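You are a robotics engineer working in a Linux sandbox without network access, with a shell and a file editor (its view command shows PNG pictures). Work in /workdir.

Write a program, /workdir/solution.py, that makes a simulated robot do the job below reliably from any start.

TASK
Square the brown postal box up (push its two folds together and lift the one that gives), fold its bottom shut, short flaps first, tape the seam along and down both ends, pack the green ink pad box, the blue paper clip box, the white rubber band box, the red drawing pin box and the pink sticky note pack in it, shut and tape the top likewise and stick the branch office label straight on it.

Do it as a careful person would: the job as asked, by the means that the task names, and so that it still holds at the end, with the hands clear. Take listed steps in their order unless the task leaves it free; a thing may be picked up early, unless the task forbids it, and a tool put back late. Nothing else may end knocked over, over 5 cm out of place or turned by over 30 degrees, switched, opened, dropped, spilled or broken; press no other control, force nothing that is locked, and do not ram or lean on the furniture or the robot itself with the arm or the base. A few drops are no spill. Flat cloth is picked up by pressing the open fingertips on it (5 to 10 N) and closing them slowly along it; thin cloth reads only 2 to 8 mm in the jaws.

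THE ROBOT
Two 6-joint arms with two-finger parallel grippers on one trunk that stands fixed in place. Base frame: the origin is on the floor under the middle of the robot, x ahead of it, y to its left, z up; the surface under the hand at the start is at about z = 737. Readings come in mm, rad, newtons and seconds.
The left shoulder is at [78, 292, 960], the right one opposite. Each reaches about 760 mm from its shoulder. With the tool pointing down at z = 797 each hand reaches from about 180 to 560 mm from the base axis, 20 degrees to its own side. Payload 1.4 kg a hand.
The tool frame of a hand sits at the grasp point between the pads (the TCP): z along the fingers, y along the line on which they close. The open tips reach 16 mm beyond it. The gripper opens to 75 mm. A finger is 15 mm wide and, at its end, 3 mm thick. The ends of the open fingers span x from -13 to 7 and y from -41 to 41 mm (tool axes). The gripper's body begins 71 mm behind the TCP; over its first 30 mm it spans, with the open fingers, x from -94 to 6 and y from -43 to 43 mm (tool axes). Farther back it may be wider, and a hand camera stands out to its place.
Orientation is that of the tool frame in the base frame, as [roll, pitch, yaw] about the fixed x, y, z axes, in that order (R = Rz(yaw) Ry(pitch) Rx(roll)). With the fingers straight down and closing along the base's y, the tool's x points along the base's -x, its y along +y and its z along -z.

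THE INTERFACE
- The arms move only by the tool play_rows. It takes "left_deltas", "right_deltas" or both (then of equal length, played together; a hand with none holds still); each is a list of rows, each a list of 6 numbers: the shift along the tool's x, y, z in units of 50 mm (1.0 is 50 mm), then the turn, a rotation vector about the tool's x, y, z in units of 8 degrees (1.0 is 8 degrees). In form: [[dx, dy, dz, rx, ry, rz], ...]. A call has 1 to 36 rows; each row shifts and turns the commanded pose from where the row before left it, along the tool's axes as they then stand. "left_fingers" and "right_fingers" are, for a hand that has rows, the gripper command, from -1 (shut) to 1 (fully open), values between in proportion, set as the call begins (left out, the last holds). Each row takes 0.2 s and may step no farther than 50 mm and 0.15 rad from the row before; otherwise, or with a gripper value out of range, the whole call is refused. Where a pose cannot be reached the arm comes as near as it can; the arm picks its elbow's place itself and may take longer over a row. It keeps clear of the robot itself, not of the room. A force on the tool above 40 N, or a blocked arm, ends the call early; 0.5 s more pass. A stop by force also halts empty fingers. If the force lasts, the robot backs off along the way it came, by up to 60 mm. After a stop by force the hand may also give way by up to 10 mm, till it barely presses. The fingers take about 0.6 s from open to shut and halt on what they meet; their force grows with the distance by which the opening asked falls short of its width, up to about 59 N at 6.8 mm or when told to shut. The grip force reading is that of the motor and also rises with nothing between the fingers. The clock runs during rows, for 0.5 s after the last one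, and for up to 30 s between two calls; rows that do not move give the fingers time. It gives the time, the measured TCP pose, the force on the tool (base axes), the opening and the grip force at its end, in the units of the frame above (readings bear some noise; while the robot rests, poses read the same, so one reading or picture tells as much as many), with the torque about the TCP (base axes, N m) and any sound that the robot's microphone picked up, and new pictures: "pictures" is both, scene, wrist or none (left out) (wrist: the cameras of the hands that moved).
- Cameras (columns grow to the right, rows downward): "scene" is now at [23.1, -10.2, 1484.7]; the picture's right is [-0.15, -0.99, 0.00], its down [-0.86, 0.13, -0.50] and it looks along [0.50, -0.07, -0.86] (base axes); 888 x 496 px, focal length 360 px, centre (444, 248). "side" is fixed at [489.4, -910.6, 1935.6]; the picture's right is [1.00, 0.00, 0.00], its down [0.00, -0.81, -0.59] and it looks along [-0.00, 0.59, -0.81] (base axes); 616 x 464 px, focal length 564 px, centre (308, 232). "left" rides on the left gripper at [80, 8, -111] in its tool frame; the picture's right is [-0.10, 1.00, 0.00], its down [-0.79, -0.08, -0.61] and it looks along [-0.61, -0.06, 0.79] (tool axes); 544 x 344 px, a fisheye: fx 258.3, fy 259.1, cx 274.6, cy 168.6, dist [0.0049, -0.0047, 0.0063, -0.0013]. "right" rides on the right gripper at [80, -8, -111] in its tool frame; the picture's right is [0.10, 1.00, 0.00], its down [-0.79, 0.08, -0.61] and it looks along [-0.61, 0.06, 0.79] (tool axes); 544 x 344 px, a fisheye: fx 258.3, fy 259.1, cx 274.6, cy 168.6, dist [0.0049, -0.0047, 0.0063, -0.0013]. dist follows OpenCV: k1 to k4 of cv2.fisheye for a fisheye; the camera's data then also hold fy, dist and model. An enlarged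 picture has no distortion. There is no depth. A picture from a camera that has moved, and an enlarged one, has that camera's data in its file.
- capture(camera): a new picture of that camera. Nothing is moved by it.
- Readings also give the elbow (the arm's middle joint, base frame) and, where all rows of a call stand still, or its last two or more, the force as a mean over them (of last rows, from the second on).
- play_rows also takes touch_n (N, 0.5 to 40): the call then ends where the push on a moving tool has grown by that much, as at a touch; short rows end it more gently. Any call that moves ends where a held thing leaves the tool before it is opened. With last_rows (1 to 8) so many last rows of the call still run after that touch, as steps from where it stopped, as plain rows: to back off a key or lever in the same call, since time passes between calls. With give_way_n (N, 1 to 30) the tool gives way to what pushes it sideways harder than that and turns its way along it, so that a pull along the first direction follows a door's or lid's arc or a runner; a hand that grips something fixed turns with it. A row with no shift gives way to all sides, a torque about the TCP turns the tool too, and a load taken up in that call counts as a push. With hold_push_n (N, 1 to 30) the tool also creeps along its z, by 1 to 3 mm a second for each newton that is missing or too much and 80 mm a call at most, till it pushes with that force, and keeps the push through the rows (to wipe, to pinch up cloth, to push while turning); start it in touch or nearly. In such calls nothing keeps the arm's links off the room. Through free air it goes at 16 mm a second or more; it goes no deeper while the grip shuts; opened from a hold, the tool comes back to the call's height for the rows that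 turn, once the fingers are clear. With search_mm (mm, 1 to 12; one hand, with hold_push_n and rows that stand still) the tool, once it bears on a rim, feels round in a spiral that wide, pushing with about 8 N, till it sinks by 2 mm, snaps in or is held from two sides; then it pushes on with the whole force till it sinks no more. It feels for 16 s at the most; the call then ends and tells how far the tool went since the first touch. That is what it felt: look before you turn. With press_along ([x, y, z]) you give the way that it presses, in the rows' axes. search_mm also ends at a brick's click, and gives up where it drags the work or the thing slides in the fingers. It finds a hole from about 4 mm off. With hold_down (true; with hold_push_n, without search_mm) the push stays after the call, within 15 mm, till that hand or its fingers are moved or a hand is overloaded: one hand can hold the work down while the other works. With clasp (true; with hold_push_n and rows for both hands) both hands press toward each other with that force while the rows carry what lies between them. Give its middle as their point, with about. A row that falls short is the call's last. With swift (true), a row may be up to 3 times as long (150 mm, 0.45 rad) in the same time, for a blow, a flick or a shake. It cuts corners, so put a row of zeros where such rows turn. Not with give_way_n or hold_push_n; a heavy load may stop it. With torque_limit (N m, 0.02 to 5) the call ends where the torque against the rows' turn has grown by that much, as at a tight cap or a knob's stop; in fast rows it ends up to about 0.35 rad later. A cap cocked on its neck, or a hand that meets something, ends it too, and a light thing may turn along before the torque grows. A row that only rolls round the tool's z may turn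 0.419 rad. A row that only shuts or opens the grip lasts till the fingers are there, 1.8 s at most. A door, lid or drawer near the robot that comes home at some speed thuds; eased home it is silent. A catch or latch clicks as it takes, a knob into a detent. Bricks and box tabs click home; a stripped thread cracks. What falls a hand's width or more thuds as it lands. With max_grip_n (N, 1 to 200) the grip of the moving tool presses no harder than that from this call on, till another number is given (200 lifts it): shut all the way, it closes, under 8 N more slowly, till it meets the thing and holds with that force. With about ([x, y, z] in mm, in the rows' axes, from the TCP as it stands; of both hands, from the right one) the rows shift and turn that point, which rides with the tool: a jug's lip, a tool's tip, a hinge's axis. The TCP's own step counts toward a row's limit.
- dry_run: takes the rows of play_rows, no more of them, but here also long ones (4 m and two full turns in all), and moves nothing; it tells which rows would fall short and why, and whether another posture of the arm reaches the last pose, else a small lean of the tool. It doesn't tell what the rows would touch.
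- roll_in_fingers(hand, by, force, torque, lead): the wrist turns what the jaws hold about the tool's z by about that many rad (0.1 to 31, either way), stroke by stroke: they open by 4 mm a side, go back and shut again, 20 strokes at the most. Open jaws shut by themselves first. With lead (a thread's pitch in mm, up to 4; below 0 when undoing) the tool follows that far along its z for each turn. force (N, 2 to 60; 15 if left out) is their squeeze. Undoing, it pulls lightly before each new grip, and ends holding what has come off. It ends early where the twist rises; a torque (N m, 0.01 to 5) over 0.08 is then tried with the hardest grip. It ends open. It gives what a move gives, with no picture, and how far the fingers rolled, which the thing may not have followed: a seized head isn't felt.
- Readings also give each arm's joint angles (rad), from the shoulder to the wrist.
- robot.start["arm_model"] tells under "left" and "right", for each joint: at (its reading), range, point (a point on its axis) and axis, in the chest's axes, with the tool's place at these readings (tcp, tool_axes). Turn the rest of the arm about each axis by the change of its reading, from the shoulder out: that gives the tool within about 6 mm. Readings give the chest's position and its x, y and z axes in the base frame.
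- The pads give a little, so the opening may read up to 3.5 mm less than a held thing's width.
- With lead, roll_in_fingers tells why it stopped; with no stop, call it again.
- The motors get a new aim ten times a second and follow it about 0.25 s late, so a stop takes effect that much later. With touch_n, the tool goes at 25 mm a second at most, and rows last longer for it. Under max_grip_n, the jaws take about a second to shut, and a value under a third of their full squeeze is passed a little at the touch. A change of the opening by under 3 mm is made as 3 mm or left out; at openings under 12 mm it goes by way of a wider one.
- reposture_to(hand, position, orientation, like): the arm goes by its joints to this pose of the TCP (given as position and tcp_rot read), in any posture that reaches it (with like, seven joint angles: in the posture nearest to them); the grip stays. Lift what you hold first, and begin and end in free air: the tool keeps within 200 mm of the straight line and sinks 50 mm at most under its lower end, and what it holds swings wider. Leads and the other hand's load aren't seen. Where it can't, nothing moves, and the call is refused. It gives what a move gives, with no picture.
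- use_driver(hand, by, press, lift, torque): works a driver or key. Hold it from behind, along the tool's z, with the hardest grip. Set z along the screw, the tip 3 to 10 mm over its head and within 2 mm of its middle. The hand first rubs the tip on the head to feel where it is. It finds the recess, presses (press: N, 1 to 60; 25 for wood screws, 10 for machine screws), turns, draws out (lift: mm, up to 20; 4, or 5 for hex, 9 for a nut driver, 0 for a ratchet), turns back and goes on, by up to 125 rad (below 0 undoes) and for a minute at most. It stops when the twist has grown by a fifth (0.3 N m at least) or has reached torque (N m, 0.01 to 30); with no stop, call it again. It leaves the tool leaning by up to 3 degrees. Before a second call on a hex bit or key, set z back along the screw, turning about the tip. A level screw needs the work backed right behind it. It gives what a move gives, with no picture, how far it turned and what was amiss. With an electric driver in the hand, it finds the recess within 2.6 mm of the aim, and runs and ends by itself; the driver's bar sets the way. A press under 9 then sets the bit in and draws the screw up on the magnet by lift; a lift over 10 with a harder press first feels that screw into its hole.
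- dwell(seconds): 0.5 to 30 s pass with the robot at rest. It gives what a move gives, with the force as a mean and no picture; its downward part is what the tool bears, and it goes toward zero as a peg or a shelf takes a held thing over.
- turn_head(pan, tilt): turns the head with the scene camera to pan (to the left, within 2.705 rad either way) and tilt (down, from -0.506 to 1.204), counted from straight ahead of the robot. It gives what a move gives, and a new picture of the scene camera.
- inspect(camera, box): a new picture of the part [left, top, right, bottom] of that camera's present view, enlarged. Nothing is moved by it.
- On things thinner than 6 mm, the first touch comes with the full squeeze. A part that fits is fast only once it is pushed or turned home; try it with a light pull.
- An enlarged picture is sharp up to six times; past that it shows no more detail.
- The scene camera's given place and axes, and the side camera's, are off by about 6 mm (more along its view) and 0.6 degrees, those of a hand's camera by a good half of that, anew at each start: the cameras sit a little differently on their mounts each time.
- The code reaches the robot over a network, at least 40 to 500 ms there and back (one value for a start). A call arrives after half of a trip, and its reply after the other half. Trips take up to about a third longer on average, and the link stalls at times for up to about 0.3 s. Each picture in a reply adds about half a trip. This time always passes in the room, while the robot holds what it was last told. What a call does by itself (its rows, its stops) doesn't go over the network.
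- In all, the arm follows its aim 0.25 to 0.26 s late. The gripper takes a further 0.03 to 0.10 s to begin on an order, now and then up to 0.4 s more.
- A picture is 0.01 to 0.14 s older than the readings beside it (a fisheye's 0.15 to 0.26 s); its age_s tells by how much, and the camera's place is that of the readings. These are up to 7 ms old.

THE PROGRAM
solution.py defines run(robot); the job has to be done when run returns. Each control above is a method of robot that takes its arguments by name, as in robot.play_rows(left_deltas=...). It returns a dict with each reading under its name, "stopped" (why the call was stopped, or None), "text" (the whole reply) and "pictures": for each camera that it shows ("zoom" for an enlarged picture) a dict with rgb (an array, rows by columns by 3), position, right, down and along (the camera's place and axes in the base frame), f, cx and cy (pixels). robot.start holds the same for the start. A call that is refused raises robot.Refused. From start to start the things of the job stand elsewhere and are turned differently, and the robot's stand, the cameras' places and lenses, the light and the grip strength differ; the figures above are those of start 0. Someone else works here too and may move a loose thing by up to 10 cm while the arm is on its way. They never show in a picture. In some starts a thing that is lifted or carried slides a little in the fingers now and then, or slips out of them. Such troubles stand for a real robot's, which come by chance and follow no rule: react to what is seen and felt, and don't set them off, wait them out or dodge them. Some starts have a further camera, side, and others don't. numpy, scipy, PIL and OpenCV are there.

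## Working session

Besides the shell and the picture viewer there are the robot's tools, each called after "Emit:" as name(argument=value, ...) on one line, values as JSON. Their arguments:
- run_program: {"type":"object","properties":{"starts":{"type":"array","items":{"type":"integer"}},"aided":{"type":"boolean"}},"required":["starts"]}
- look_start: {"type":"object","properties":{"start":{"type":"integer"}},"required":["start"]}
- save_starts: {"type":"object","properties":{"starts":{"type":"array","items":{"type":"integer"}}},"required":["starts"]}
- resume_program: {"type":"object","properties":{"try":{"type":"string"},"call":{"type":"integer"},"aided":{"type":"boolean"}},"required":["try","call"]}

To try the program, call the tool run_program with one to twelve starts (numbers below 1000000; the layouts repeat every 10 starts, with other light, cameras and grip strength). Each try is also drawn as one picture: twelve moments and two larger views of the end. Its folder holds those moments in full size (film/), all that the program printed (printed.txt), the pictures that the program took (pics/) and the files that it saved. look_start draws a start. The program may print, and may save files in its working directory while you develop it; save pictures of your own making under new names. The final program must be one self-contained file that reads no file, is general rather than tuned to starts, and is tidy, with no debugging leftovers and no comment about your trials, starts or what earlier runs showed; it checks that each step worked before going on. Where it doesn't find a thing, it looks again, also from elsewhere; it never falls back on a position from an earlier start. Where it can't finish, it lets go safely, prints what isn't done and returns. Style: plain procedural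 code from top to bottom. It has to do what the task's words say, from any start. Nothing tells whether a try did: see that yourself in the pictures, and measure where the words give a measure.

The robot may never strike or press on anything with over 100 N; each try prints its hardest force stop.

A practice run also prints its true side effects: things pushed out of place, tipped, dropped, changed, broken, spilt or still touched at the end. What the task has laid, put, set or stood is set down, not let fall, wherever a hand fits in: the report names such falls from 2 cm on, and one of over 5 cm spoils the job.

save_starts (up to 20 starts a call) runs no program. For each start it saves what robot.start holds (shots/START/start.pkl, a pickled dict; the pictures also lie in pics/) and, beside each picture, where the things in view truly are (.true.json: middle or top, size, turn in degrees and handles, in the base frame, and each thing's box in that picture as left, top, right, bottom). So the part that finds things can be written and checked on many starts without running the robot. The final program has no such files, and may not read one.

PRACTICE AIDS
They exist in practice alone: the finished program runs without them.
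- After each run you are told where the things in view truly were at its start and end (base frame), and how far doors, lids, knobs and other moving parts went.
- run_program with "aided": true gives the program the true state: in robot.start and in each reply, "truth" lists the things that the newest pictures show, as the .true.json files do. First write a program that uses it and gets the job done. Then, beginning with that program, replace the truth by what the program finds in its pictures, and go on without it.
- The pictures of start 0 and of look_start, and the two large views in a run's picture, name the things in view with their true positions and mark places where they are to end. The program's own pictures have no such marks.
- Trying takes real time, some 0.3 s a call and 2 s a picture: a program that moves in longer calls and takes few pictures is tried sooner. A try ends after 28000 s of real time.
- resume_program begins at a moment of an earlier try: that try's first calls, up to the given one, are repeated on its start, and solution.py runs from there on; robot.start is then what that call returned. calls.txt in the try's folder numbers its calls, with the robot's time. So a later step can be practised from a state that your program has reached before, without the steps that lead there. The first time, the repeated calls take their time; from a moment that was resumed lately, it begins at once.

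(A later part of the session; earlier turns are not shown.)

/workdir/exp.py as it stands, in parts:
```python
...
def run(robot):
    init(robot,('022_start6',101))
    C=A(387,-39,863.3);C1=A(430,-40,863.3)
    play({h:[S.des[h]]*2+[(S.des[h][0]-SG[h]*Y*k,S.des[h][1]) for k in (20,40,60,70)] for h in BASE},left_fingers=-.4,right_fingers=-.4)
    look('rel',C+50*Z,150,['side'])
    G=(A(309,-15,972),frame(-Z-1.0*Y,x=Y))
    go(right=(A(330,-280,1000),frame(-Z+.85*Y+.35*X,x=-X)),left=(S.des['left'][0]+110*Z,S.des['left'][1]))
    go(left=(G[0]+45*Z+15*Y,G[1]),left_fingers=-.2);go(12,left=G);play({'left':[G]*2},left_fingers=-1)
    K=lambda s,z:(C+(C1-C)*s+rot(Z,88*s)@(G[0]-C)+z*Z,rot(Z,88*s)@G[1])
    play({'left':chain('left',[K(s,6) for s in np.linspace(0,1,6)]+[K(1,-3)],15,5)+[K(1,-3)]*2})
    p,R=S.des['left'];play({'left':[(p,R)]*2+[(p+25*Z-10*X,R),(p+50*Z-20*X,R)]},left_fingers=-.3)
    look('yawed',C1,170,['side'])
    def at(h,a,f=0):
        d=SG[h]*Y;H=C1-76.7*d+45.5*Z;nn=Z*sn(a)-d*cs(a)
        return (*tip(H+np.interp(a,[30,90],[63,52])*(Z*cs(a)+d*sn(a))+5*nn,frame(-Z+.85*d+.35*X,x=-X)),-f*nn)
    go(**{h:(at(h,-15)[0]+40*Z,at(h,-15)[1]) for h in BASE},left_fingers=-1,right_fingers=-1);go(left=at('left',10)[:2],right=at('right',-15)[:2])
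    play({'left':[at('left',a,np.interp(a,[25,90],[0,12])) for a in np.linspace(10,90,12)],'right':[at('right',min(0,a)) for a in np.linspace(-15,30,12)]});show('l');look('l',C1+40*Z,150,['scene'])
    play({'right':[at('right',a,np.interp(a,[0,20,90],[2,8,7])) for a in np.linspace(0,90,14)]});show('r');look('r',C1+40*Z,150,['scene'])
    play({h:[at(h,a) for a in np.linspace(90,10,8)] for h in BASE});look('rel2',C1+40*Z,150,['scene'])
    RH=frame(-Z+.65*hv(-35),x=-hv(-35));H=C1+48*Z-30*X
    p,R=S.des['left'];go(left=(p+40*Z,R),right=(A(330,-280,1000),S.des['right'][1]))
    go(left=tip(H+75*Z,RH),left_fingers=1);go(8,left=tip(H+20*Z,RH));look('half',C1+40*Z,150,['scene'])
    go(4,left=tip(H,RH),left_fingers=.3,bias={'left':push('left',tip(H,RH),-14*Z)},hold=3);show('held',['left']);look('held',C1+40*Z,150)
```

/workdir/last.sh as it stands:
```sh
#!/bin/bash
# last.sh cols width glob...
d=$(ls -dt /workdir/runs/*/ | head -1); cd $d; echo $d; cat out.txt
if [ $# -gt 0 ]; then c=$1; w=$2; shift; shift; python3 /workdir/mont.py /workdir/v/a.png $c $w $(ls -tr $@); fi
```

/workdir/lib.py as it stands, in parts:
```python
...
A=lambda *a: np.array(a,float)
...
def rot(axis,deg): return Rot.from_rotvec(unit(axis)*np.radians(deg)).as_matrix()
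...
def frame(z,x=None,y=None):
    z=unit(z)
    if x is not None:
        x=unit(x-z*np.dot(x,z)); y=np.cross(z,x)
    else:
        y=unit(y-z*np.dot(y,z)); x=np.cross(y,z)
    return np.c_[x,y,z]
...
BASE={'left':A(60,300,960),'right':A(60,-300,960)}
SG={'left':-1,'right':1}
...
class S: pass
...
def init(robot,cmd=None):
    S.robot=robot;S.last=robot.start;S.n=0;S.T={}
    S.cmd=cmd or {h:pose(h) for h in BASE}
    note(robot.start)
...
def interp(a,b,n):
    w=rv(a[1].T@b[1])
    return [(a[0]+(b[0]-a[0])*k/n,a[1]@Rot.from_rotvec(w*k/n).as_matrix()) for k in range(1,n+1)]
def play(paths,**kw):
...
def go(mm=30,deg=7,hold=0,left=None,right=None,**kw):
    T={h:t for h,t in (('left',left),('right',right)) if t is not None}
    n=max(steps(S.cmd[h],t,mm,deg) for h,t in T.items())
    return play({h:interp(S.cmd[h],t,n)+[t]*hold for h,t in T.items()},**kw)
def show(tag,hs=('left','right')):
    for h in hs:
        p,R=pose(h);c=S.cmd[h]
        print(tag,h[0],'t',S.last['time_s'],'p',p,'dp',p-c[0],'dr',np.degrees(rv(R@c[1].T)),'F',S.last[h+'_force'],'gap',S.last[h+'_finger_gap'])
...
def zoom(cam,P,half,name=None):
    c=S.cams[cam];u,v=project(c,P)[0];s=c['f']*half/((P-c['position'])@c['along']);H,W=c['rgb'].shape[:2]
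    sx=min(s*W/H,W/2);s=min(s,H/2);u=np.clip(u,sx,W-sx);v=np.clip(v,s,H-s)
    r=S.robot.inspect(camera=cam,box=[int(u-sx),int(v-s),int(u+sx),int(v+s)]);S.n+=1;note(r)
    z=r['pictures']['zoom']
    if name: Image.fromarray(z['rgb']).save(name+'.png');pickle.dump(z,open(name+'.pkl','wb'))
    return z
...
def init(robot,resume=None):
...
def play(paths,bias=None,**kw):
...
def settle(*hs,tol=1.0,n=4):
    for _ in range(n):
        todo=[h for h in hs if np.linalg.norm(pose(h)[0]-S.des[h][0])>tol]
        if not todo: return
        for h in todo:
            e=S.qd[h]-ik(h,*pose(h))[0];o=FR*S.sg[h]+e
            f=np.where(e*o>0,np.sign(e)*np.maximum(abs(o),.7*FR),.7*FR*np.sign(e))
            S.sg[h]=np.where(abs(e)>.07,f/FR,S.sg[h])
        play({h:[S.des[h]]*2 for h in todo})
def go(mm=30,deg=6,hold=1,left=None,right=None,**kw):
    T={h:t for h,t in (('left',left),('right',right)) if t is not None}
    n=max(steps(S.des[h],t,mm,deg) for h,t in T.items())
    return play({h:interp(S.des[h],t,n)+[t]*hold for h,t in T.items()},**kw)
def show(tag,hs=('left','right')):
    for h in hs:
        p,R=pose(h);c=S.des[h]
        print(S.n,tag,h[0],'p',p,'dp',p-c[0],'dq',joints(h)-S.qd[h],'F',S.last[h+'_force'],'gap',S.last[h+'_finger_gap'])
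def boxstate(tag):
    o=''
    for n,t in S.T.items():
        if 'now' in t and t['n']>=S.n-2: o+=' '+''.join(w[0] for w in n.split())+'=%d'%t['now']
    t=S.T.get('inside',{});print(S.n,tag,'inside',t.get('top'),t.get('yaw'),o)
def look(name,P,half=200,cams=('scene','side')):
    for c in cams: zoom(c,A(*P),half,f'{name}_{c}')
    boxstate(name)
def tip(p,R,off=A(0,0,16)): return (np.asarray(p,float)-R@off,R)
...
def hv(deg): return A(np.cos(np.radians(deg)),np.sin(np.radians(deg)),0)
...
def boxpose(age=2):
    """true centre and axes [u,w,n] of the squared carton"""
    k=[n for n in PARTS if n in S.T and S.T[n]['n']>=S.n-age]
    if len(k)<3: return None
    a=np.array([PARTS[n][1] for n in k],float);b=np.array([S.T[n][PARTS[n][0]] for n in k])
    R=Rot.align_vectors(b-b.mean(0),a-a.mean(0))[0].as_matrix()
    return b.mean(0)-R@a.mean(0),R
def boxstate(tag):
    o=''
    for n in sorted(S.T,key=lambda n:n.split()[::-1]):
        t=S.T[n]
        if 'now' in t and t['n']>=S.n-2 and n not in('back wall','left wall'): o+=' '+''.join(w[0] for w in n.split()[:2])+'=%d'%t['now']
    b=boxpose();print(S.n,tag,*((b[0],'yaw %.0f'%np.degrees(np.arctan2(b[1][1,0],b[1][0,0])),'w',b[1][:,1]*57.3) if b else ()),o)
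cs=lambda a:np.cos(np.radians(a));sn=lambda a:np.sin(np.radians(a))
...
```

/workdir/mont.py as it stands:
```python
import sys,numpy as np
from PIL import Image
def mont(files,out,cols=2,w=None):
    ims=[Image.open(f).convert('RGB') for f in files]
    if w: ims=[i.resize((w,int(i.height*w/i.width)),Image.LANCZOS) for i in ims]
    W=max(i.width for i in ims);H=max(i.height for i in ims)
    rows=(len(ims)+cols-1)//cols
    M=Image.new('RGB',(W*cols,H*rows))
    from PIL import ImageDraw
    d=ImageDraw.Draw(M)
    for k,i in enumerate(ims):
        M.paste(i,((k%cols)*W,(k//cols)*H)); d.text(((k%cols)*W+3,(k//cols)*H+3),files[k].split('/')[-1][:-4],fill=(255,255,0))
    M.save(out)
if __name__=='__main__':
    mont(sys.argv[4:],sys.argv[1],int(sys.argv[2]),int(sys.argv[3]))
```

Emit:
resume_program(try="022_start6", call=101, aided=true)

```text
start 6: the program ran to its end; ended at 209 s after 24 calls; force stops 0; side effects: none; picture: runs/023_start6/film.png
truly, at the start (base frame, mm): brown postal box middle [453.0, 29.0, 744.0], turned -87.0 degrees; green ink pad box middle [482.0, 236.0, 761.0], turned 87.0 degrees; brown postal box inside top [413.0, 27.0, 820.0], turned -87.0 degrees; blue paper clip box middle [592.0, 231.0, 763.0], turned 87.0 degrees; white rubber band box middle [418.0, 329.0, 765.0], turned 87.0 degrees; red drawing pin box middle [600.0, 320.0, 764.0], turned 87.0 degrees; pink sticky note pack middle [512.0, 324.0, 766.0], turned 87.0 degrees; branch office label middle [492.0, -503.0, 817.0], turned -90.0 degrees; brown postal box back bottom flap middle [377.0, -125.0, 753.0], turned to 0.0 degrees (shut 90.0, open 0.0); brown postal box right bottom flap middle [383.0, -160.0, 746.0], turned to -0.0 degrees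 (shut 90.0, open 0.0); goods board middle [506.0, 280.0, 746.0], turned 87.0 degrees; brown postal box front bottom flap middle [369.0, 25.0, 744.0], turned to 0.0 degrees (shut 90.0, open 0.0); brown postal box left bottom flap middle [371.0, 60.0, 750.0], turned to 0.0 degrees (shut 90.0, open 0.0); brown postal box back wall middle [461.0, -120.0, 753.0], turned to 178.0 degrees (shut 90.0, open 0.0); brown postal box right wall middle [463.0, -156.0, 746.0], turned to 2.0 degrees (shut 90.0, open 0.0); brown postal box left wall middle [451.0, 64.0, 750.0], turned to 2.0 degrees (shut 90.0, open 0.0)
truly, at the end (base frame, mm): brown postal box middle [466.0, -77.0, 863.0], turned -93.0 degrees; green ink pad box middle [481.0, 243.0, 761.0], turned 87.0 degrees; brown postal box inside top [542.0, -81.0, 903.0], turned -93.0 degrees; blue paper clip box middle [592.0, 232.0, 763.0], turned 87.0 degrees; white rubber band box middle [418.0, 329.0, 765.0], turned 87.0 degrees; red drawing pin box middle [600.0, 320.0, 764.0], turned 87.0 degrees; pink sticky note pack middle [512.0, 324.0, 766.0], turned 87.0 degrees; branch office label middle [492.0, -503.0, 817.0], turned -90.0 degrees; brown postal box front top flap middle [465.0, -77.0, 779.0], turned to -1.3 degrees (shut 90.0, open 0.0); brown postal box front bottom flap middle [470.0, -78.0, 947.0], turned to 6.0 degrees (shut 90.0, open 0.0); brown postal box left wall middle [547.0, 31.0, 863.0], turned to 89.9 degrees (shut 90.0, open 0.0); brown postal box left bottom flap middle [546.0, -7.0, 911.0], turned to 81.1 degrees (shut 90.0, open 0.0); brown postal box left top flap middle [547.0, 30.0, 783.0], turned to 1.3 degrees (shut 90.0, open 0.0); brown postal box right bottom flap middle [539.0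, -155.0, 911.0], turned to 81.1 degrees (shut 90.0, open 0.0); brown postal box right wall middle [538.0, -192.0, 863.0], turned to 89.9 degrees (shut 90.0, open 0.0); red tape gun middle [447.0, -337.0, 771.0], turned 2.0 degrees
truly, parts that move: brown postal box back bottom flap turns from 90 (shut) to 0 (open) degrees: 0 at the start, -1.5 to 60.9 on the way, 18.3 at the end; brown postal box right bottom flap turns from 90 (shut) to 0 (open) degrees: -0 at the start, -0 to 112 on the way, 81.1 at the end; brown postal box front bottom flap turns from 90 (shut) to 0 (open) degrees: 0 at the start, -1.3 to 18.4 on the way, 6 at the end; brown postal box left bottom flap turns from 90 (shut) to 0 (open) degrees: 0 at the start, 0 to 110.4 on the way, 81.1 at the end; brown postal box back wall turns from 90 (shut) to 0 (open) degrees: 178 at the start, 90.1 to 178 on the way, 90.1 at the end; brown postal box right wall turns from 90 (shut) to 0 (open) degrees: 2 at the start, 2 to 89.9 on the way, 89.9 at the end; brown postal box left wall turns from 90 (shut) to 0 (open) degrees: 2 at the start, 2 to 89.9 on the way, 89.9 at the end; brown postal box back top flap turns from 90 (shut) to 0 (open) degrees: -0.2 at the start, -0.2 to -0.2 on the way, -0.2 at the end
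```

```bash
cd /workdir; ./last.sh 4 340 '*_s*.png'
```

```text
/workdir/runs/023_start6/
103 rel [403.5 -72.1 866.9] yaw -102 w [  0.6   2.  -57.3]  bb=39 lb=83 rb=88 lt=1 rt=0 rw=87
110 yawed [ 500.  -113.8  863.3] yaw -91 w [ -0.1   0.1 -57.3]  bb=29 fb=0 lb=80 rb=88 ft=0 rw=87
113 l l p [391.4  24.6 864.7] dp [-34.5  29.9 -60.9] dq [ 0.5  3.4  3.5  7.   5.6 -1.1] F [-0.2, 0.4, 0.7] gap 0.0
113 l r p [ 431.8 -128.5  999.7] dp [ 5.9  3.2 16.1] dq [-0.5 -0.4 -1.6 -0.3 -2.6  0.7] F [-1.3, -3.6, 6.3] gap 0.0
114 l [507.5 -98.6 863.3] yaw -92 w [ -0.3   0.  -57.3]  bb=28 fb=2 lb=80 rb=88 ft=-2 lt=1 rw=87
115 r l p [395.3  30.9 862.1] dp [-30.6  36.2 -63.5] dq [ 0.1  3.4  3.7  7.2  7.1 -1.2] F [0.4, 0.0, 1.2] gap 0.0
115 r r p [443.8 -63.4 976.7] dp [17.9 11.3 51.1] dq [-0.7 -3.3 -2.3 -4.4 -5.   0.1] F [-3.2, -6.0, 20.6] gap 0.0
116 r [520.1 -69.8 863.1] yaw -94 w [  0.2  -0.1 -57.3]  bb=18 fb=18 lb=80 rb=81 ft=-7 lt=1 rw=89
118 rel2 [540.6 -79.2 863. ] yaw -91 w [ -1.2   0.5 -57.3]  bb=18 fb=6 lb=81 rb=81 ft=-1 lt=1 rw=89
122 half [542.4 -80.5 863.3] yaw -92 w [  0.    0.  -57.3]  bb=18 fb=6 lb=81 rb=81 ft=-1 lt=1 rw=89
123 held l p [358.4   0.1 867.4] dp [-34.5  35.1 -57.3] dq [ 0.2  4.5  3.   6.9  0.1 -0.4] F [0.0, 0.4, 1.1] gap 49.0
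125 held [542.4 -80.4 863.3] yaw -92 w [  0.1   0.  -57.3]  fb=6 lb=81 rb=81 ft=-1 lt=1 rw=89
calls 125
```

View /workdir/v/a.png

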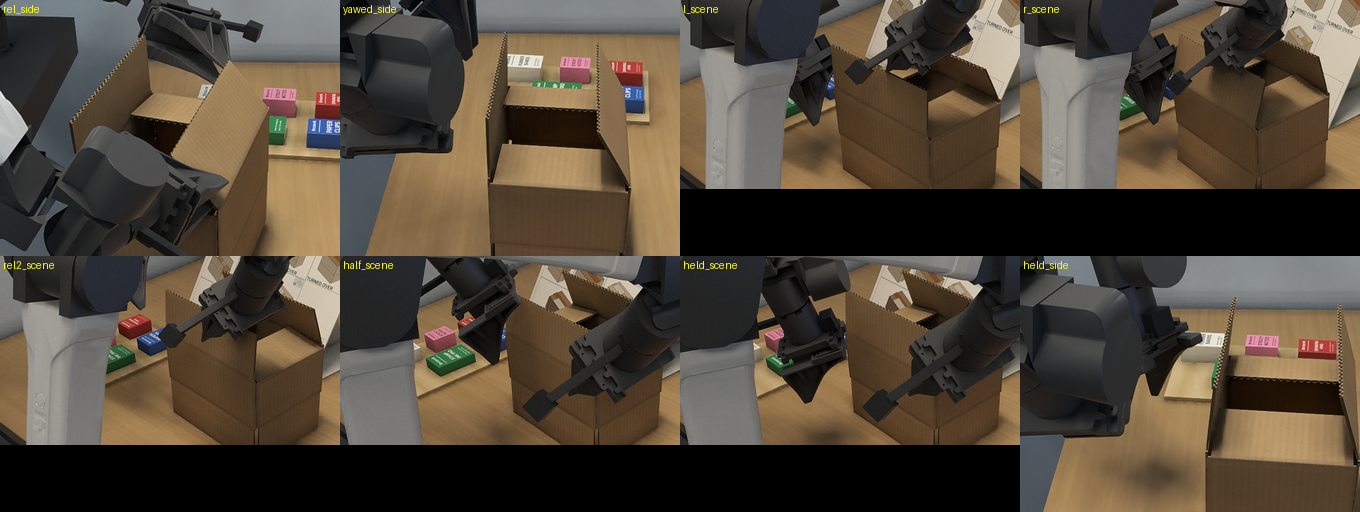

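```bash
cd /workdir; cat >> lib.py <<'E'
def seebox(name,C,yaw,cam='side',half=160):
    """picture + true centre and yaw (mod 180, nearest to the guess)"""
    look(name,C+30*Z,half,[cam]);b=boxpose()
    if not b: return C,yaw
    y=np.degrees(np.arctan2(b[1][1,0],b[1][0,0]));return b[0],yaw+(y-yaw+90)%180-90
E
python3 - <<'E'
s=open('exp.py').read()
a=s.index("    play({h:[S.des[h]]*2");b=s.index("    go(right=(A(330,-280")
s=s[:a]+'''    def fork(h,a,g,f,r,rho,e):
        d=SG[h]*Y;H=C-111.7*d+41.5*Z+(76.7-e)*X;nn=Z*sn(a)-d*cs(a);dn=sn(rho)*X-cs(rho)*Z
        R=frame(cs(66)*dn+sn(66)*d,x=-d);o=A(0,-np.sign(R[2,1])*(g/2+2),16)
        return (*tip(H+r*(Z*cs(a)+d*sn(a))+5*nn,R,o),-f*nn,o)
    play({h:[fork(h,*k) for k in np.linspace((97,30,5,42,62,23),(72,30,0,42,30,27),7)] for h in BASE},left_fingers=-.2,right_fingers=-.2);show('unroll')
    go(15,**{h:(S.des[h][0]-SG[h]*Y*55+30*Z-17*X,S.des[h][1]) for h in BASE})
    C,yaw=seebox('rel',C,90);Rz=rot(Z,yaw-90)
    G=(C+Rz@A(-77,24,109),Rz@frame(-Z-Y,x=Y))
'''+s[b:]
s=s.replace("88*s","(180-yaw)*s").replace("look('yawed',C1,170,['side'])","C1,yaw=seebox('yawed',C1,0)").replace("look('rel2',C1+40*Z,150,['scene'])","C1,yaw=seebox('rel2',C1,0,'scene')")
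s=s.replace("[(p+25*Z-10*X,R),(p+50*Z-20*X,R)]","[(p+20*Z-15*X,R),(p+40*Z-30*X,R)]")
open('exp.py','w').write(s)
E
python3 mock.py
```

```text
mock calls 126
```

Emit:
resume_program(try="022_start6", call=101, aided=true)

```text
start 6: the program ran to its end; ended at 209 s after 25 calls; force stops 0; side effects: post carton back bottom is still touched; picture: runs/024_start6/film.png
truly, at the start (base frame, mm): brown postal box middle [453.0, 29.0, 744.0], turned -87.0 degrees; green ink pad box middle [482.0, 236.0, 761.0], turned 87.0 degrees; brown postal box inside top [413.0, 27.0, 820.0], turned -87.0 degrees; blue paper clip box middle [592.0, 231.0, 763.0], turned 87.0 degrees; white rubber band box middle [418.0, 329.0, 765.0], turned 87.0 degrees; red drawing pin box middle [600.0, 320.0, 764.0], turned 87.0 degrees; pink sticky note pack middle [512.0, 324.0, 766.0], turned 87.0 degrees; branch office label middle [492.0, -503.0, 817.0], turned -90.0 degrees; brown postal box back bottom flap middle [377.0, -125.0, 753.0], turned to 0.0 degrees (shut 90.0, open 0.0); brown postal box right bottom flap middle [383.0, -160.0, 746.0], turned to -0.0 degrees (shut 90.0, open 0.0); goods board middle [506.0, 280.0, 746.0], turned 87.0 degrees; brown postal box front bottom flap middle [369.0, 25.0, 744.0], turned to 0.0 degrees (shut 90.0, open 0.0); brown postal box left bottom flap middle [371.0, 60.0, 750.0], turned to 0.0 degrees (shut 90.0, open 0.0); brown postal box back wall middle [461.0, -120.0, 753.0], turned to 178.0 degrees (shut 90.0, open 0.0); brown postal box right wall middle [463.0, -156.0, 746.0], turned to 2.0 degrees (shut 90.0, open 0.0); brown postal box left wall middle [451.0, 64.0, 750.0], turned to 2.0 degrees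 (shut 90.0, open 0.0)
truly, at the end (base frame, mm): brown postal box middle [442.0, -83.0, 863.0], turned -10.0 degrees; green ink pad box middle [481.0, 243.0, 761.0], turned 87.0 degrees; brown postal box inside top [456.0, -7.0, 903.0], turned -10.0 degrees; blue paper clip box middle [592.0, 232.0, 763.0], turned 87.0 degrees; white rubber band box middle [418.0, 329.0, 765.0], turned 87.0 degrees; red drawing pin box middle [600.0, 320.0, 764.0], turned 87.0 degrees; pink sticky note pack middle [512.0, 324.0, 766.0], turned 87.0 degrees; branch office label middle [492.0, -503.0, 817.0], turned -90.0 degrees; brown postal box back bottom flap middle [466.0, 53.0, 944.0], turned to 23.5 degrees (shut 90.0, open 0.0); brown postal box back wall middle [469.0, 68.0, 863.0], turned to 90.1 degrees (shut 90.0, open 0.0); brown postal box left bottom flap middle [383.0, 5.0, 910.0], turned to 82.9 degrees (shut 90.0, open 0.0); brown postal box right bottom flap middle [529.0, -20.0, 910.0], turned to 82.9 degrees (shut 90.0, open 0.0); brown postal box front bottom flap middle [445.0, -69.0, 944.0], turned to 22.5 degrees (shut 90.0, open 0.0); brown postal box left wall middle [346.0, 12.0, 863.0], turned to 89.9 degrees (shut 90.0, open 0.0); brown postal box back top flap middle [469.0, 68.0, 779.0], turned to 0.7 degrees (shut 90.0, open 0.0); brown postal box right wall middle [566.0, -27.0, 863.0], turned to 89.9 degrees (shut 90.0, open 0.0)
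truly, parts that move: brown postal box back bottom flap turns from 90 (shut) to 0 (open) degrees: 0 at the start, 0 to 60.9 on the way, 23.5 at the end; brown postal box right bottom flap turns from 90 (shut) to 0 (open) degrees: -0 at the start, -0 to 88.9 on the way, 82.9 at the end; brown postal box front bottom flap turns from 90 (shut) to 0 (open) degrees: 0 at the start, -1.4 to 33.5 on the way, 22.5 at the end; brown postal box left bottom flap turns from 90 (shut) to 0 (open) degrees: 0 at the start, 0 to 88.8 on the way, 82.9 at the end; brown postal box back wall turns from 90 (shut) to 0 (open) degrees: 178 at the start, 90 to 178 on the way, 90.1 at the end; brown postal box right wall turns from 90 (shut) to 0 (open) degrees: 2 at the start, 2 to 89.9 on the way, 89.9 at the end; brown postal box left wall turns from 90 (shut) to 0 (open) degrees: 2 at the start, 2 to 90 on the way, 89.9 at the end; brown postal box right top flap turns from 90 (shut) to 0 (open) degrees: 0.2 at the start, 0.2 to 0.2 on the way, 0.2 at the end
```

```bash
cd /workdir; ./last.sh 4 340 '*_s*.png'
```

```text
/workdir/runs/024_start6/
102 unroll l p [453.2  49.3 941.6] dp [5.  0.4 4.9] dq [ 0.  -0.2  0.5 -2.5  0.6 -0.4] F [-2.1, 0.7, -0.2] gap 30.4
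102 unroll r p [ 455.4 -125.8  938.9] dp [7.2 1.1 2.2] dq [ 0.2  0.2  0.4 -3.3  0.7  0. ] F [-2.2, -0.5, 0.4] gap 30.2
104 rel [383.  -39.  863.3] yaw -89 w [  0.    0.  -57.3]  bb=29 fb=-1 lb=80 rb=88 lt=1 rt=0 rw=87
111 yawed [437.7 -43.3 863.3] yaw -4 w [ -0.1  -0.1 -57.3]  bb=28 fb=-1 lb=79 rb=88 ft=0 rw=87
114 l l p [430.7 -32.1 973.4] dp [ -2.9 -23.5  47.9] dq [ 1.  -3.1 -1.4 -3.1 -5.7  2.4] F [-3.7, 0.6, 24.0] gap 4.2
114 l r p [ 430.5 -136.   975.7] dp [-3.1 -1.  -7.8] dq [-0.1  0.7  0.7  0.1 -0.1 -0.3] F [-2.7, -0.3, -0.5] gap 0.0
115 l [487.1   1.1 862.3] yaw -10 w [  0.1   0.7 -57.3]  bb=20 fb=21 lb=81 rb=82 ft=13 rw=89
116 r l p [430.8 -32.4 969.4] dp [ -2.8 -23.8  43.9] dq [ 1.  -2.6 -1.4 -3.1 -5.7  2.4] F [-3.9, 1.1, 21.3] gap 3.6
116 r r p [415.3 -91.6 892.5] dp [-18.3 -13.6 -33. ] dq [ 0.1  2.3  1.5  3.8  3.4 -1.2] F [-0.3, 0.2, 1.3] gap 0.0
117 r [485.8  -5.6 861.4] yaw -9 w [  0.4   1.6 -57.3]  bb=23 fb=29 lb=83 rb=84 ft=18 lt=1 rw=89
119 rel2 [492.   32.8 871.2] yaw -7 w [ -0.3 -10.1 -56.4]  bb=23 fb=33 lb=85 rb=84 ft=5 lt=1 rw=89
123 half [463.5   6.2 863.3] yaw -10 w [  0.    0.1 -57.3]  bb=23 fb=22 lb=83 rb=83 bt=0 rw=89
124 held l p [448.   47.  929.7] dp [-6.8  9.1 -2.9] dq [ 0.2 -0.3  0.2  2.6  1.8 -0. ] F [-0.1, -0.3, 18.4] gap 49.3
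126 held [455.7  -7.5 863.3] yaw -10 w [ -0.    0.  -57.3]  bb=23 fb=22 lb=82 rb=82 bt=0 rw=89
calls 126
```

View /workdir/v/a.png

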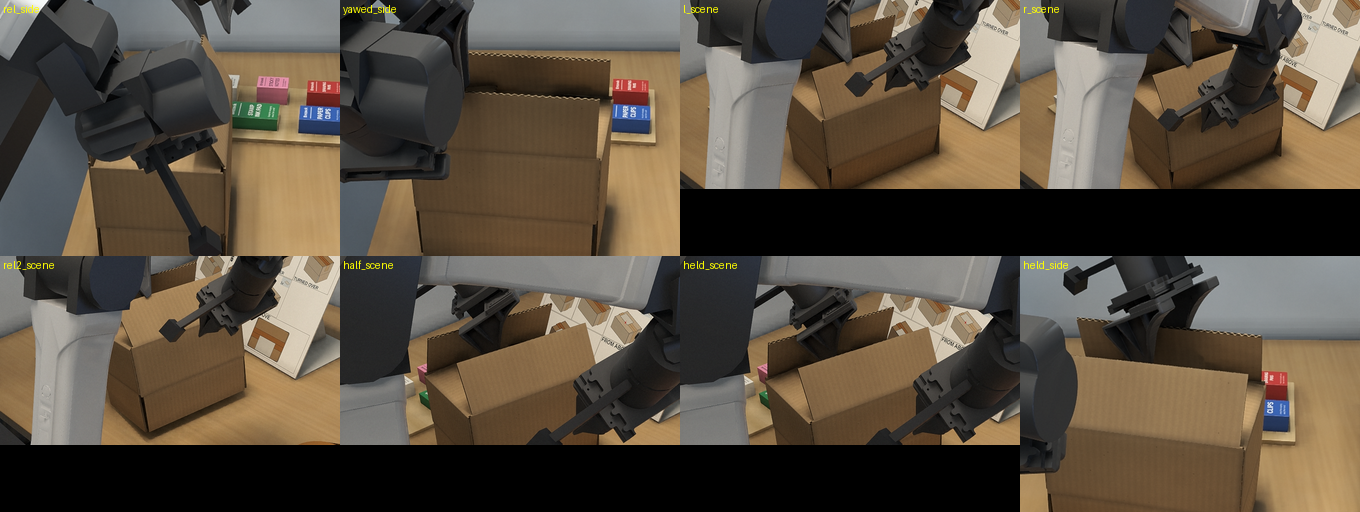

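```bash
cd /workdir; python3 - <<'E'
s=open('exp.py').read()
a=s.index("    init(");b=s.index("    def at(h,a,f=0)")
s=s[:a]+'''    init(robot,('024_start6',111));C1,yaw=A(437.7,-43.3,863.3),-4
    p,R=S.des['left'];go(left=(p+25*Z-40*X,R));go(left=(p+25*Z-40*X+220*Y,R))
'''+s[b:]
s=s.replace("d=SG[h]*Y;H=C1-76.7*d","d=SG[h]*hv(yaw+90);H=C1-76.7*d")
open('exp.py','w').write(s)
E
python3 mock.py
```

```text
mock calls 128
```

Emit:
resume_program(try="024_start6", call=111, aided=true)

```text
start 6: the program ran to its end; ended at 212 s after 17 calls; force stops 0; side effects: post carton left bottom is still touched; post carton back bottom is still touched; picture: runs/025_start6/film.png
truly, at the start (base frame, mm): brown postal box middle [453.0, 29.0, 744.0], turned -87.0 degrees; green ink pad box middle [482.0, 236.0, 761.0], turned 87.0 degrees; brown postal box inside top [413.0, 27.0, 820.0], turned -87.0 degrees; blue paper clip box middle [592.0, 231.0, 763.0], turned 87.0 degrees; white rubber band box middle [418.0, 329.0, 765.0], turned 87.0 degrees; red drawing pin box middle [600.0, 320.0, 764.0], turned 87.0 degrees; pink sticky note pack middle [512.0, 324.0, 766.0], turned 87.0 degrees; branch office label middle [492.0, -503.0, 817.0], turned -90.0 degrees; brown postal box back bottom flap middle [377.0, -125.0, 753.0], turned to 0.0 degrees (shut 90.0, open 0.0); brown postal box right bottom flap middle [383.0, -160.0, 746.0], turned to -0.0 degrees (shut 90.0, open 0.0); goods board middle [506.0, 280.0, 746.0], turned 87.0 degrees; brown postal box front bottom flap middle [369.0, 25.0, 744.0], turned to 0.0 degrees (shut 90.0, open 0.0); brown postal box left bottom flap middle [371.0, 60.0, 750.0], turned to 0.0 degrees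 (shut 90.0, open 0.0); brown postal box back wall middle [461.0, -120.0, 753.0], turned to 178.0 degrees (shut 90.0, open 0.0); brown postal box right wall middle [463.0, -156.0, 746.0], turned to 2.0 degrees (shut 90.0, open 0.0); brown postal box left wall middle [451.0, 64.0, 750.0], turned to 2.0 degrees (shut 90.0, open 0.0)
truly, at the end (base frame, mm): brown postal box middle [401.0, -89.0, 863.0], turned -16.0 degrees; green ink pad box middle [481.0, 243.0, 761.0], turned 87.0 degrees; blue paper clip box middle [592.0, 232.0, 763.0], turned 87.0 degrees; white rubber band box middle [418.0, 329.0, 765.0], turned 87.0 degrees; red drawing pin box middle [600.0, 320.0, 764.0], turned 87.0 degrees; pink sticky note pack middle [512.0, 324.0, 766.0], turned 87.0 degrees; branch office label middle [492.0, -503.0, 817.0], turned -90.0 degrees; brown postal box left bottom flap middle [350.0, 5.0, 907.0], turned to 86.8 degrees (shut 90.0, open 0.0); brown postal box back bottom flap middle [438.0, 46.0, 945.0], turned to 20.1 degrees (shut 90.0, open 0.0); brown postal box front bottom flap middle [402.0, -85.0, 947.0], turned to 6.5 degrees (shut 90.0, open 0.0); brown postal box left wall middle [314.0, 15.0, 863.0], turned to 90.0 degrees (shut 90.0, open 0.0); brown postal box back wall middle [442.0, 59.0, 863.0], turned to 90.0 degrees (shut 90.0, open 0.0); brown postal box right bottom flap middle [493.0, -35.0, 910.0], turned to 81.8 degrees (shut 90.0, open 0.0); brown postal box left top flap middle [314.0, 15.0, 783.0], turned to 1.3 degrees (shut 90.0, open 0.0); brown postal box right wall middle [529.0, -45.0, 863.0], turned to 90.0 degrees (shut 90.0, open 0.0); brown postal box front top flap middle [401.0, -89.0, 779.0], turned to 1.1 degrees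 (shut 90.0, open 0.0)
truly, parts that move: brown postal box back bottom flap turns from 90 (shut) to 0 (open) degrees: 0 at the start, 0 to 60.9 on the way, 20.1 at the end; brown postal box right bottom flap turns from 90 (shut) to 0 (open) degrees: -0 at the start, -0 to 88.9 on the way, 81.8 at the end; brown postal box front bottom flap turns from 90 (shut) to 0 (open) degrees: 0 at the start, -1.4 to 6.7 on the way, 6.5 at the end; brown postal box left bottom flap turns from 90 (shut) to 0 (open) degrees: 0 at the start, 0 to 88.8 on the way, 86.8 at the end; brown postal box back wall turns from 90 (shut) to 0 (open) degrees: 178 at the start, 90 to 178 on the way, 90 at the end; brown postal box right wall turns from 90 (shut) to 0 (open) degrees: 2 at the start, 2 to 90 on the way, 90 at the end; brown postal box left wall turns from 90 (shut) to 0 (open) degrees: 2 at the start, 2 to 90 on the way, 90 at the end; brown postal box right top flap turns from 90 (shut) to 0 (open) degrees: 0.2 at the start, 0.2 to 0.2 on the way, 0.2 at the end
```

```bash
cd /workdir; ./last.sh 3 340 '*_s*.png'
```

```text
/workdir/runs/025_start6/
116 l l p [437.    5.9 937.9] dp [ 1.  14.5 12.2] dq [-1.8 -1.7 -0.5  3.4 -0.3  0.4] F [0.3, 10.5, 18.8] gap 0.0
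116 l r p [ 428.1 -150.6  972.5] dp [  0.9 -15.9 -10.9] dq [-1.2  0.4  0.3  1.4  3.4 -0.7] F [-3.6, -6.9, 0.6] gap 0.0
117 l [437.4 -64.5 862.8] yaw -4 w [ -0.1   1.2 -57.3]  bb=31 fb=1 lb=80 rb=88 bt=-10 ft=0 rw=87
118 r l p [440.6  32.4 918.7] dp [ 4.6 41.  -7. ] dq [-3.1 -1.3 -0.1  6.8  5.1 -1.2] F [-1.5, 16.6, 21.8] gap 0.0
118 r r p [ 437.8 -128.9  923.3] dp [  6.6 -51.1  -2.1] dq [-4.  -2.2 -0.9  7.2  8.4 -2.9] F [-2.6, -16.0, 20.7] gap 0.0
119 r [441.1 -50.3 862.5] yaw -5 w [  0.1  -0.3 -57.3]  bb=20 fb=6 lb=81 rb=81 bt=10 ft=-8 rw=87
121 rel2 [435.7 -39.4 908.4] yaw -7 w [ -1.4   5.5 -57. ]  bb=20 fb=6 lb=81 rb=81 bt=1 ft=0
125 half [426.2 -32.5 863.3] yaw -10 w [ -0.   -0.  -57.3]  bb=20 fb=6 lb=81 rb=81 ft=1 lt=1 rw=89
126 held l p [374.2 -12.2 933.3] dp [-24.3  22.2 -36.5] dq [ 0.3  1.7  3.   4.9  0.3 -0.3] F [1.1, -1.6, 3.7] gap 48.9
128 held [421.5 -15.  863.3] yaw -16 w [ -0.   -0.  -57.3]  bb=20 fb=6 lb=86 rb=81 ft=1 lt=1 rw=90
calls 128
```

View /workdir/v/a.png

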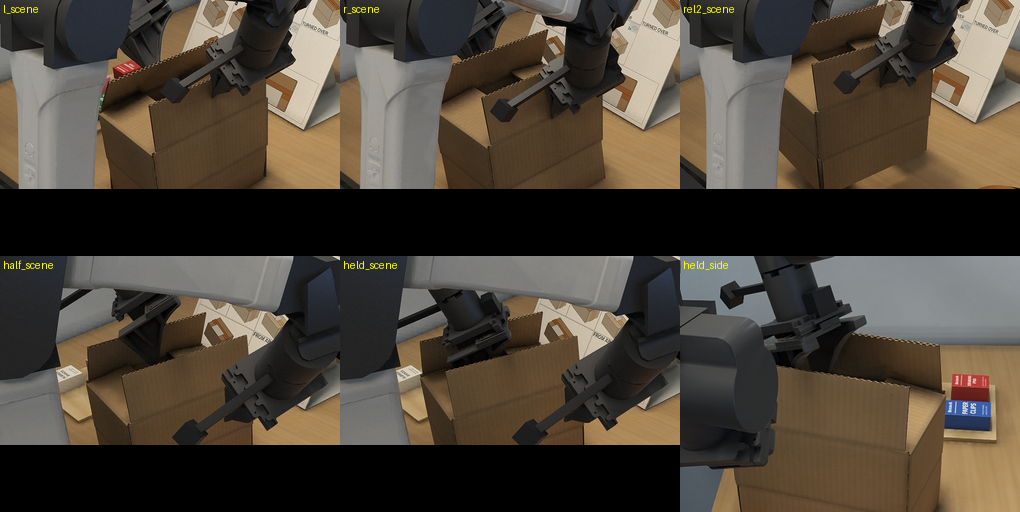

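```bash
cd /workdir; cat > exp.py <<'E'
from lib import *
def run(robot):
    init(robot,('022_start6',101))
    C=A(387,-39,863.3)
    def at(h,rho,r):
        d=SG[h]*Y;dn=sn(rho)*X-cs(rho)*Z
        return tip(C-70*d+45.5*Z+76.7*X-r*dn,frame(cs(66)*dn+sn(66)*d,x=-d))
    go(6,**{h:at(h,60,48) for h in BASE},left_fingers=-.7,right_fingers=-.7)
    play({h:[S.des[h]]*2 for h in BASE},left_fingers=-1,right_fingers=-1);look('a',C+50*Z,150,['side'])
    for th in (47,42,38,34,30,26):
        play({h:[at(h,a,48) for a in np.linspace(60,th,6)]+[at(h,th,48)] for h in BASE});zoom('side',C,150);boxstate('back')
        play({h:[at(h,a,48) for a in np.linspace(th,60,6)]+[at(h,60,48)] for h in BASE});zoom('side',C,150);boxstate('forth');print(S.last['left_moment'],S.last['right_moment'])
E
python3 mock.py
```

```text
mock calls 128
```

Emit:
resume_program(try="022_start6", call=101, aided=true)

```text
start 6: the program ran to its end; ended at 198 s after 27 calls; force stops 0; side effects: post carton back bottom is still touched; picture: runs/026_start6/film.png
truly, at the start (base frame, mm): brown postal box middle [453.0, 29.0, 744.0], turned -87.0 degrees; green ink pad box middle [482.0, 236.0, 761.0], turned 87.0 degrees; brown postal box inside top [413.0, 27.0, 820.0], turned -87.0 degrees; blue paper clip box middle [592.0, 231.0, 763.0], turned 87.0 degrees; white rubber band box middle [418.0, 329.0, 765.0], turned 87.0 degrees; red drawing pin box middle [600.0, 320.0, 764.0], turned 87.0 degrees; pink sticky note pack middle [512.0, 324.0, 766.0], turned 87.0 degrees; branch office label middle [492.0, -503.0, 817.0], turned -90.0 degrees; brown postal box back bottom flap middle [377.0, -125.0, 753.0], turned to 0.0 degrees (shut 90.0, open 0.0);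 brown postal box right bottom flap middle [383.0, -160.0, 746.0], turned to -0.0 degrees (shut 90.0, open 0.0); goods board middle [506.0, 280.0, 746.0], turned 87.0 degrees; brown postal box front bottom flap middle [369.0, 25.0, 744.0], turned to 0.0 degrees (shut 90.0, open 0.0); brown postal box left bottom flap middle [371.0, 60.0, 750.0], turned to 0.0 degrees (shut 90.0, open 0.0); brown postal box back wall middle [461.0, -120.0, 753.0], turned to 178.0 degrees (shut 90.0, open 0.0); brown postal box right wall middle [463.0, -156.0, 746.0], turned to 2.0 degrees (shut 90.0, open 0.0); brown postal box left wall middle [451.0, 64.0, 750.0], turned to 2.0 degrees (shut 90.0, open 0.0)
truly, at the end (base frame, mm): brown postal box middle [272.0, -31.0, 857.0], turned -90.0 degrees; green ink pad box middle [481.0, 243.0, 761.0], turned 87.0 degrees; brown postal box inside top [340.0, -32.0, 909.0], turned -90.0 degrees; blue paper clip box middle [592.0, 232.0, 763.0], turned 87.0 degrees; white rubber band box middle [418.0, 329.0, 765.0], turned 87.0 degrees; red drawing pin box middle [600.0, 320.0, 764.0], turned 87.0 degrees; pink sticky note pack middle [512.0, 324.0, 766.0], turned 87.0 degrees; branch office label middle [492.0, -503.0, 817.0], turned -90.0 degrees; brown postal box right bottom flap middle [341.0, -109.0, 913.0], turned to 88.3 degrees (shut 90.0, open 0.0); brown postal box left bottom flap middle [337.0, 39.0, 919.0], turned to 78.1 degrees (shut 90.0, open 0.0); brown postal box back bottom flap middle [391.0, -39.0, 959.0], turned to 28.0 degrees (shut 90.0, open 0.0); brown postal box right wall middle [347.0, -147.0, 870.0], turned to 87.1 degrees (shut 90.0, open 0.0); brown postal box left wall middle [348.0, 77.0, 870.0],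 turned to 87.0 degrees (shut 90.0, open 0.0); brown postal box back wall middle [423.0, -39.0, 884.0], turned to 92.9 degrees (shut 90.0, open 0.0); brown postal box right top flap middle [361.0, -147.0, 791.0], turned to 0.4 degrees (shut 90.0, open 0.0); brown postal box left top flap middle [362.0, 76.0, 791.0], turned to 1.4 degrees (shut 90.0, open 0.0)
truly, parts that move: brown postal box back bottom flap turns from 90 (shut) to 0 (open) degrees: 0 at the start, 0 to 60.9 on the way, 28 at the end; brown postal box right bottom flap turns from 90 (shut) to 0 (open) degrees: -0 at the start, -0 to 88.9 on the way, 88.3 at the end; brown postal box front bottom flap turns from 90 (shut) to 0 (open) degrees: 0 at the start, -1.5 to 0 on the way, -1.5 at the end; brown postal box left bottom flap turns from 90 (shut) to 0 (open) degrees: 0 at the start, 0 to 88.8 on the way, 78.1 at the end; brown postal box back wall turns from 90 (shut) to 0 (open) degrees: 178 at the start, 92.4 to 178 on the way, 92.9 at the end; brown postal box right wall turns from 90 (shut) to 0 (open) degrees: 2 at the start, 2 to 87.6 on the way, 87.1 at the end; brown postal box left wall turns from 90 (shut) to 0 (open) degrees: 2 at the start, 2 to 87.6 on the way, 87 at the end; brown postal box right top flap turns from 90 (shut) to 0 (open) degrees: 0.2 at the start, 0.2 to 0.4 on the way, 0.4 at the end
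```

```bash
cd /workdir; ./last.sh
```

```text
/workdir/runs/026_start6/
104 a [368.1 -38.1 872.3] yaw -89 w [  7.6   0.2 -56.8]  bb=53 fb=-1 lb=85 rb=88 lt=1 rt=0 rw=87
106 back [373.8 -37.1 874. ] yaw -90 w [  8.9   0.2 -56.6]  bb=39 fb=-1 lb=83 rb=88 lt=1 rt=0 rw=87
108 forth [368.8 -38.3 871.6] yaw -90 w [  7.9   0.2 -56.7]  bb=52 fb=-1 lb=85 rb=88 lt=1 rt=0 rw=87
[-0.12, 0.22, 0.08] [-0.01, 0.14, -0.1]
110 back [378.3 -38.1 875.8] yaw -90 w [ 11.1   0.3 -56.2]  bb=32 fb=-1 lb=81 rb=88 lt=1 rt=0 rw=87
112 forth [372.5 -38.1 872.2] yaw -89 w [  9.4   0.2 -56.5]  bb=52 fb=-1 lb=85 rb=88 lt=1 rt=0 rw=87
[-0.14, 0.25, 0.02] [0.05, 0.06, -0.02]
114 back [381.4 -37.4 876.7] yaw -89 w [ 12.3   0.3 -56. ]  bb=27 fb=-1 lb=79 rb=88 lt=1 rt=0 rw=87
116 forth [373.4 -38.1 873. ] yaw -89 w [ 10.8   0.2 -56.3]  bb=51 fb=-1 lb=85 rb=88 lt=1 rt=0 rw=87
[-0.05, 0.26, 0.16] [0.02, 0.05, -0.03]
118 back [381.4 -38.1 875.8] yaw -90 w [ 11.8   0.1 -56.1]  bb=24 fb=-1 lb=77 rb=88 lt=1 rt=0 rw=87
120 forth [372.8 -38.  872.8] yaw -90 w [ 10.2   0.1 -56.4]  bb=51 fb=-1 lb=85 rb=88 lt=1 rt=0 rw=87
[-0.45, 0.21, 0.0] [0.17, 0.13, 0.23]
122 back [380.8 -36.4 879.3] yaw -90 w [ 11.2   0.6 -56.2]  bb=21 fb=-1 lb=76 rb=87 lt=1 rt=0 rw=87
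124 forth [366.2 -36.  873.7] yaw -91 w [ 13.   -0.1 -55.8]  bb=40 fb=-1 lb=83 rb=88 lt=1 rt=0 rw=87
[0.69, 1.9, -0.37] [-0.63, 1.69, 0.33]
126 back [378.3 -34.2 885.6] yaw -90 w [  9.9   0.2 -56.4]  bb=21 fb=-1 lb=76 rb=87 lt=1 rt=0 rw=87
128 forth [347.4 -35.  870.2] yaw -91 w [ 10.   -0.  -56.4]  bb=27 fb=-1 lb=78 rb=88 lt=1 rt=0 rw=87
[2.33, 4.24, -0.56] [-3.57, 4.38, -0.1]
calls 128
```

```bash
cd /workdir
cat > exp.py <<'E'
from lib import *
def run(robot):
    init(robot,('025_start6',113));C1,yaw=A(437.7,-43.3,863.3),-4
    def at(h,a,f=0):
        d=SG[h]*hv(yaw+90);H=C1-76.7*d+45.5*Z;nn=Z*sn(a)-d*cs(a)
        return (*tip(H+np.interp(a,[30,90],[63,52])*(Z*cs(a)+d*sn(a))+5*nn,frame(-Z+.85*d+.35*X,x=-X)),-f*nn)
    go(**{h:(at(h,-25)[0]+40*Z,at(h,-15)[1]) for h in BASE},left_fingers=-1,right_fingers=-1);go(left=at('left',10)[:2],right=at('right',-25)[:2])
    play({'left':[at('left',a,np.interp(a,[35,70,90],[0,5,12])) for a in np.linspace(10,90,14)]});show('l',['left']);C1,yaw=seebox('l',C1,yaw,'scene')
    play({'right':[at('right',a,np.interp(a,[-5,20,90],[0,7,9])) for a in np.linspace(-25,90,16)]});show('r');C1,yaw=seebox('r',C1,yaw,'scene')
    play({'left':[at('left',a) for a in np.linspace(90,20,8)]});look('rel2',C1+40*Z,150,['scene'])
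E
python3 mock.py
```

```text
mock calls 121
```

Emit:
resume_program(try="025_start6", call=113, aided=true)

```text
start 6: the program ran to its end; ended at 203 s after 8 calls; force stops 0; side effects: none; picture: runs/027_start6/film.png
truly, at the start (base frame, mm): brown postal box middle [453.0, 29.0, 744.0], turned -87.0 degrees; green ink pad box middle [482.0, 236.0, 761.0], turned 87.0 degrees; brown postal box inside top [413.0, 27.0, 820.0], turned -87.0 degrees; blue paper clip box middle [592.0, 231.0, 763.0], turned 87.0 degrees; white rubber band box middle [418.0, 329.0, 765.0], turned 87.0 degrees; red drawing pin box middle [600.0, 320.0, 764.0], turned 87.0 degrees; pink sticky note pack middle [512.0, 324.0, 766.0], turned 87.0 degrees; branch office label middle [492.0, -503.0, 817.0], turned -90.0 degrees; brown postal box back bottom flap middle [377.0, -125.0, 753.0], turned to 0.0 degrees (shut 90.0, open 0.0); brown postal box right bottom flap middle [383.0, -160.0, 746.0], turned to -0.0 degrees (shut 90.0, open 0.0); goods board middle [506.0, 280.0, 746.0], turned 87.0 degrees; brown postal box front bottom flap middle [369.0, 25.0, 744.0], turned to 0.0 degrees (shut 90.0, open 0.0); brown postal box left bottom flap middle [371.0, 60.0, 750.0], turned to 0.0 degrees (shut 90.0, open 0.0); brown postal box back wall middle [461.0, -120.0, 753.0], turned to 178.0 degrees (shut 90.0, open 0.0); brown postal box right wall middle [463.0, -156.0, 746.0], turned to 2.0 degrees (shut 90.0, open 0.0); brown postal box left wall middle [451.0, 64.0, 750.0], turned to 2.0 degrees (shut 90.0, open 0.0)
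truly, at the end (base frame, mm): brown postal box middle [458.0, -126.0, 863.0], turned -6.0 degrees; green ink pad box middle [481.0, 243.0, 761.0], turned 87.0 degrees; brown postal box inside top [466.0, -50.0, 903.0], turned -6.0 degrees; blue paper clip box middle [592.0, 232.0, 763.0], turned 87.0 degrees; white rubber band box middle [418.0, 329.0, 765.0], turned 87.0 degrees; red drawing pin box middle [600.0, 320.0, 764.0], turned 87.0 degrees; pink sticky note pack middle [512.0, 324.0, 766.0], turned 87.0 degrees; branch office label middle [492.0, -503.0, 817.0], turned -90.0 degrees; brown postal box back bottom flap middle [476.0, 10.0, 944.0], turned to 24.7 degrees (shut 90.0, open 0.0); brown postal box front bottom flap middle [458.0, -125.0, 947.0], turned to 1.4 degrees (shut 90.0, open 0.0); brown postal box left bottom flap middle [394.0, -44.0, 912.0], turned to 79.7 degrees (shut 90.0, open 0.0); brown postal box front top flap middle [458.0, -126.0, 779.0], turned to 0.3 degrees (shut 90.0, open 0.0); brown postal box left wall middle [357.0, -39.0, 863.0], turned to 88.2 degrees (shut 90.0, open 0.0); brown postal box back wall middle [478.0, 26.0, 863.0], turned to 91.8 degrees (shut 90.0, open 0.0); brown postal box right bottom flap middle [541.0, -57.0, 907.0], turned to 86.9 degrees (shut 90.0, open 0.0); brown postal box left top flap middle [358.0, -39.0, 783.0], turned to 1.3 degrees (shut 90.0, open 0.0)
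truly, parts that move: brown postal box back bottom flap turns from 90 (shut) to 0 (open) degrees: 0 at the start, 0 to 28.8 on the way, 24.7 at the end; brown postal box right bottom flap turns from 90 (shut) to 0 (open) degrees: -0 at the start, -0 to 88.2 on the way, 86.9 at the end; brown postal box front bottom flap turns from 90 (shut) to 0 (open) degrees: 0 at the start, -1.3 to 1.5 on the way, 1.4 at the end; brown postal box left bottom flap turns from 90 (shut) to 0 (open) degrees: 0 at the start, 0 to 80.1 on the way, 79.7 at the end; brown postal box back wall turns from 90 (shut) to 0 (open) degrees: 178 at the start, 91.8 to 178 on the way, 91.8 at the end; brown postal box right wall turns from 90 (shut) to 0 (open) degrees: 2 at the start, 2 to 87.8 on the way, 87.8 at the end; brown postal box left wall turns from 90 (shut) to 0 (open) degrees: 2 at the start, 2 to 88.2 on the way, 88.2 at the end; brown postal box front top flap turns from 90 (shut) to 0 (open) degrees: -0.2 at the start, -1.9 to 0.3 on the way, 0.3 at the end
```

```bash
cd /workdir; ./last.sh 3 340 '*_s*.png'
```

```text
/workdir/runs/027_start6/
116 l l p [422.7  10.8 883.4] dp [-13.3  19.4 -42.3] dq [-0.2  2.6  2.2  3.   4.1 -0.3] F [-0.2, 1.0, 0.5] gap 0.0
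117 l [438.2 -74.9 863.6] yaw -3 w [ -0.2   2.8 -57.2]  bb=27 fb=1 lb=80 rb=87 ft=0 lt=1 rw=87
118 r l p [402.8  37.6 846.2] dp [-33.2  46.2 -79.5] dq [-0.4  5.   4.   8.   8.9 -1.8] F [0.1, 4.9, 2.0] gap 0.0
118 r r p [ 430.6 -125.7  921.9] dp [ -1.8 -16.2  -3.9] dq [-1.3  0.1 -1.1  4.2  2.6 -1. ] F [-0.9, -8.4, 18.0] gap 0.0
119 r [448.  -44.5 862.9] yaw 1 w [  0.2  -1.7 -57.3]  bb=27 fb=1 lb=80 rb=87 ft=-1 lt=1 rw=87
121 rel2 [467.8 -50.5 863.3] yaw -6 w [ -0.1  -0.1 -57.3]  bb=24 fb=1 lb=79 rb=86 ft=0 lt=1
calls 121
```

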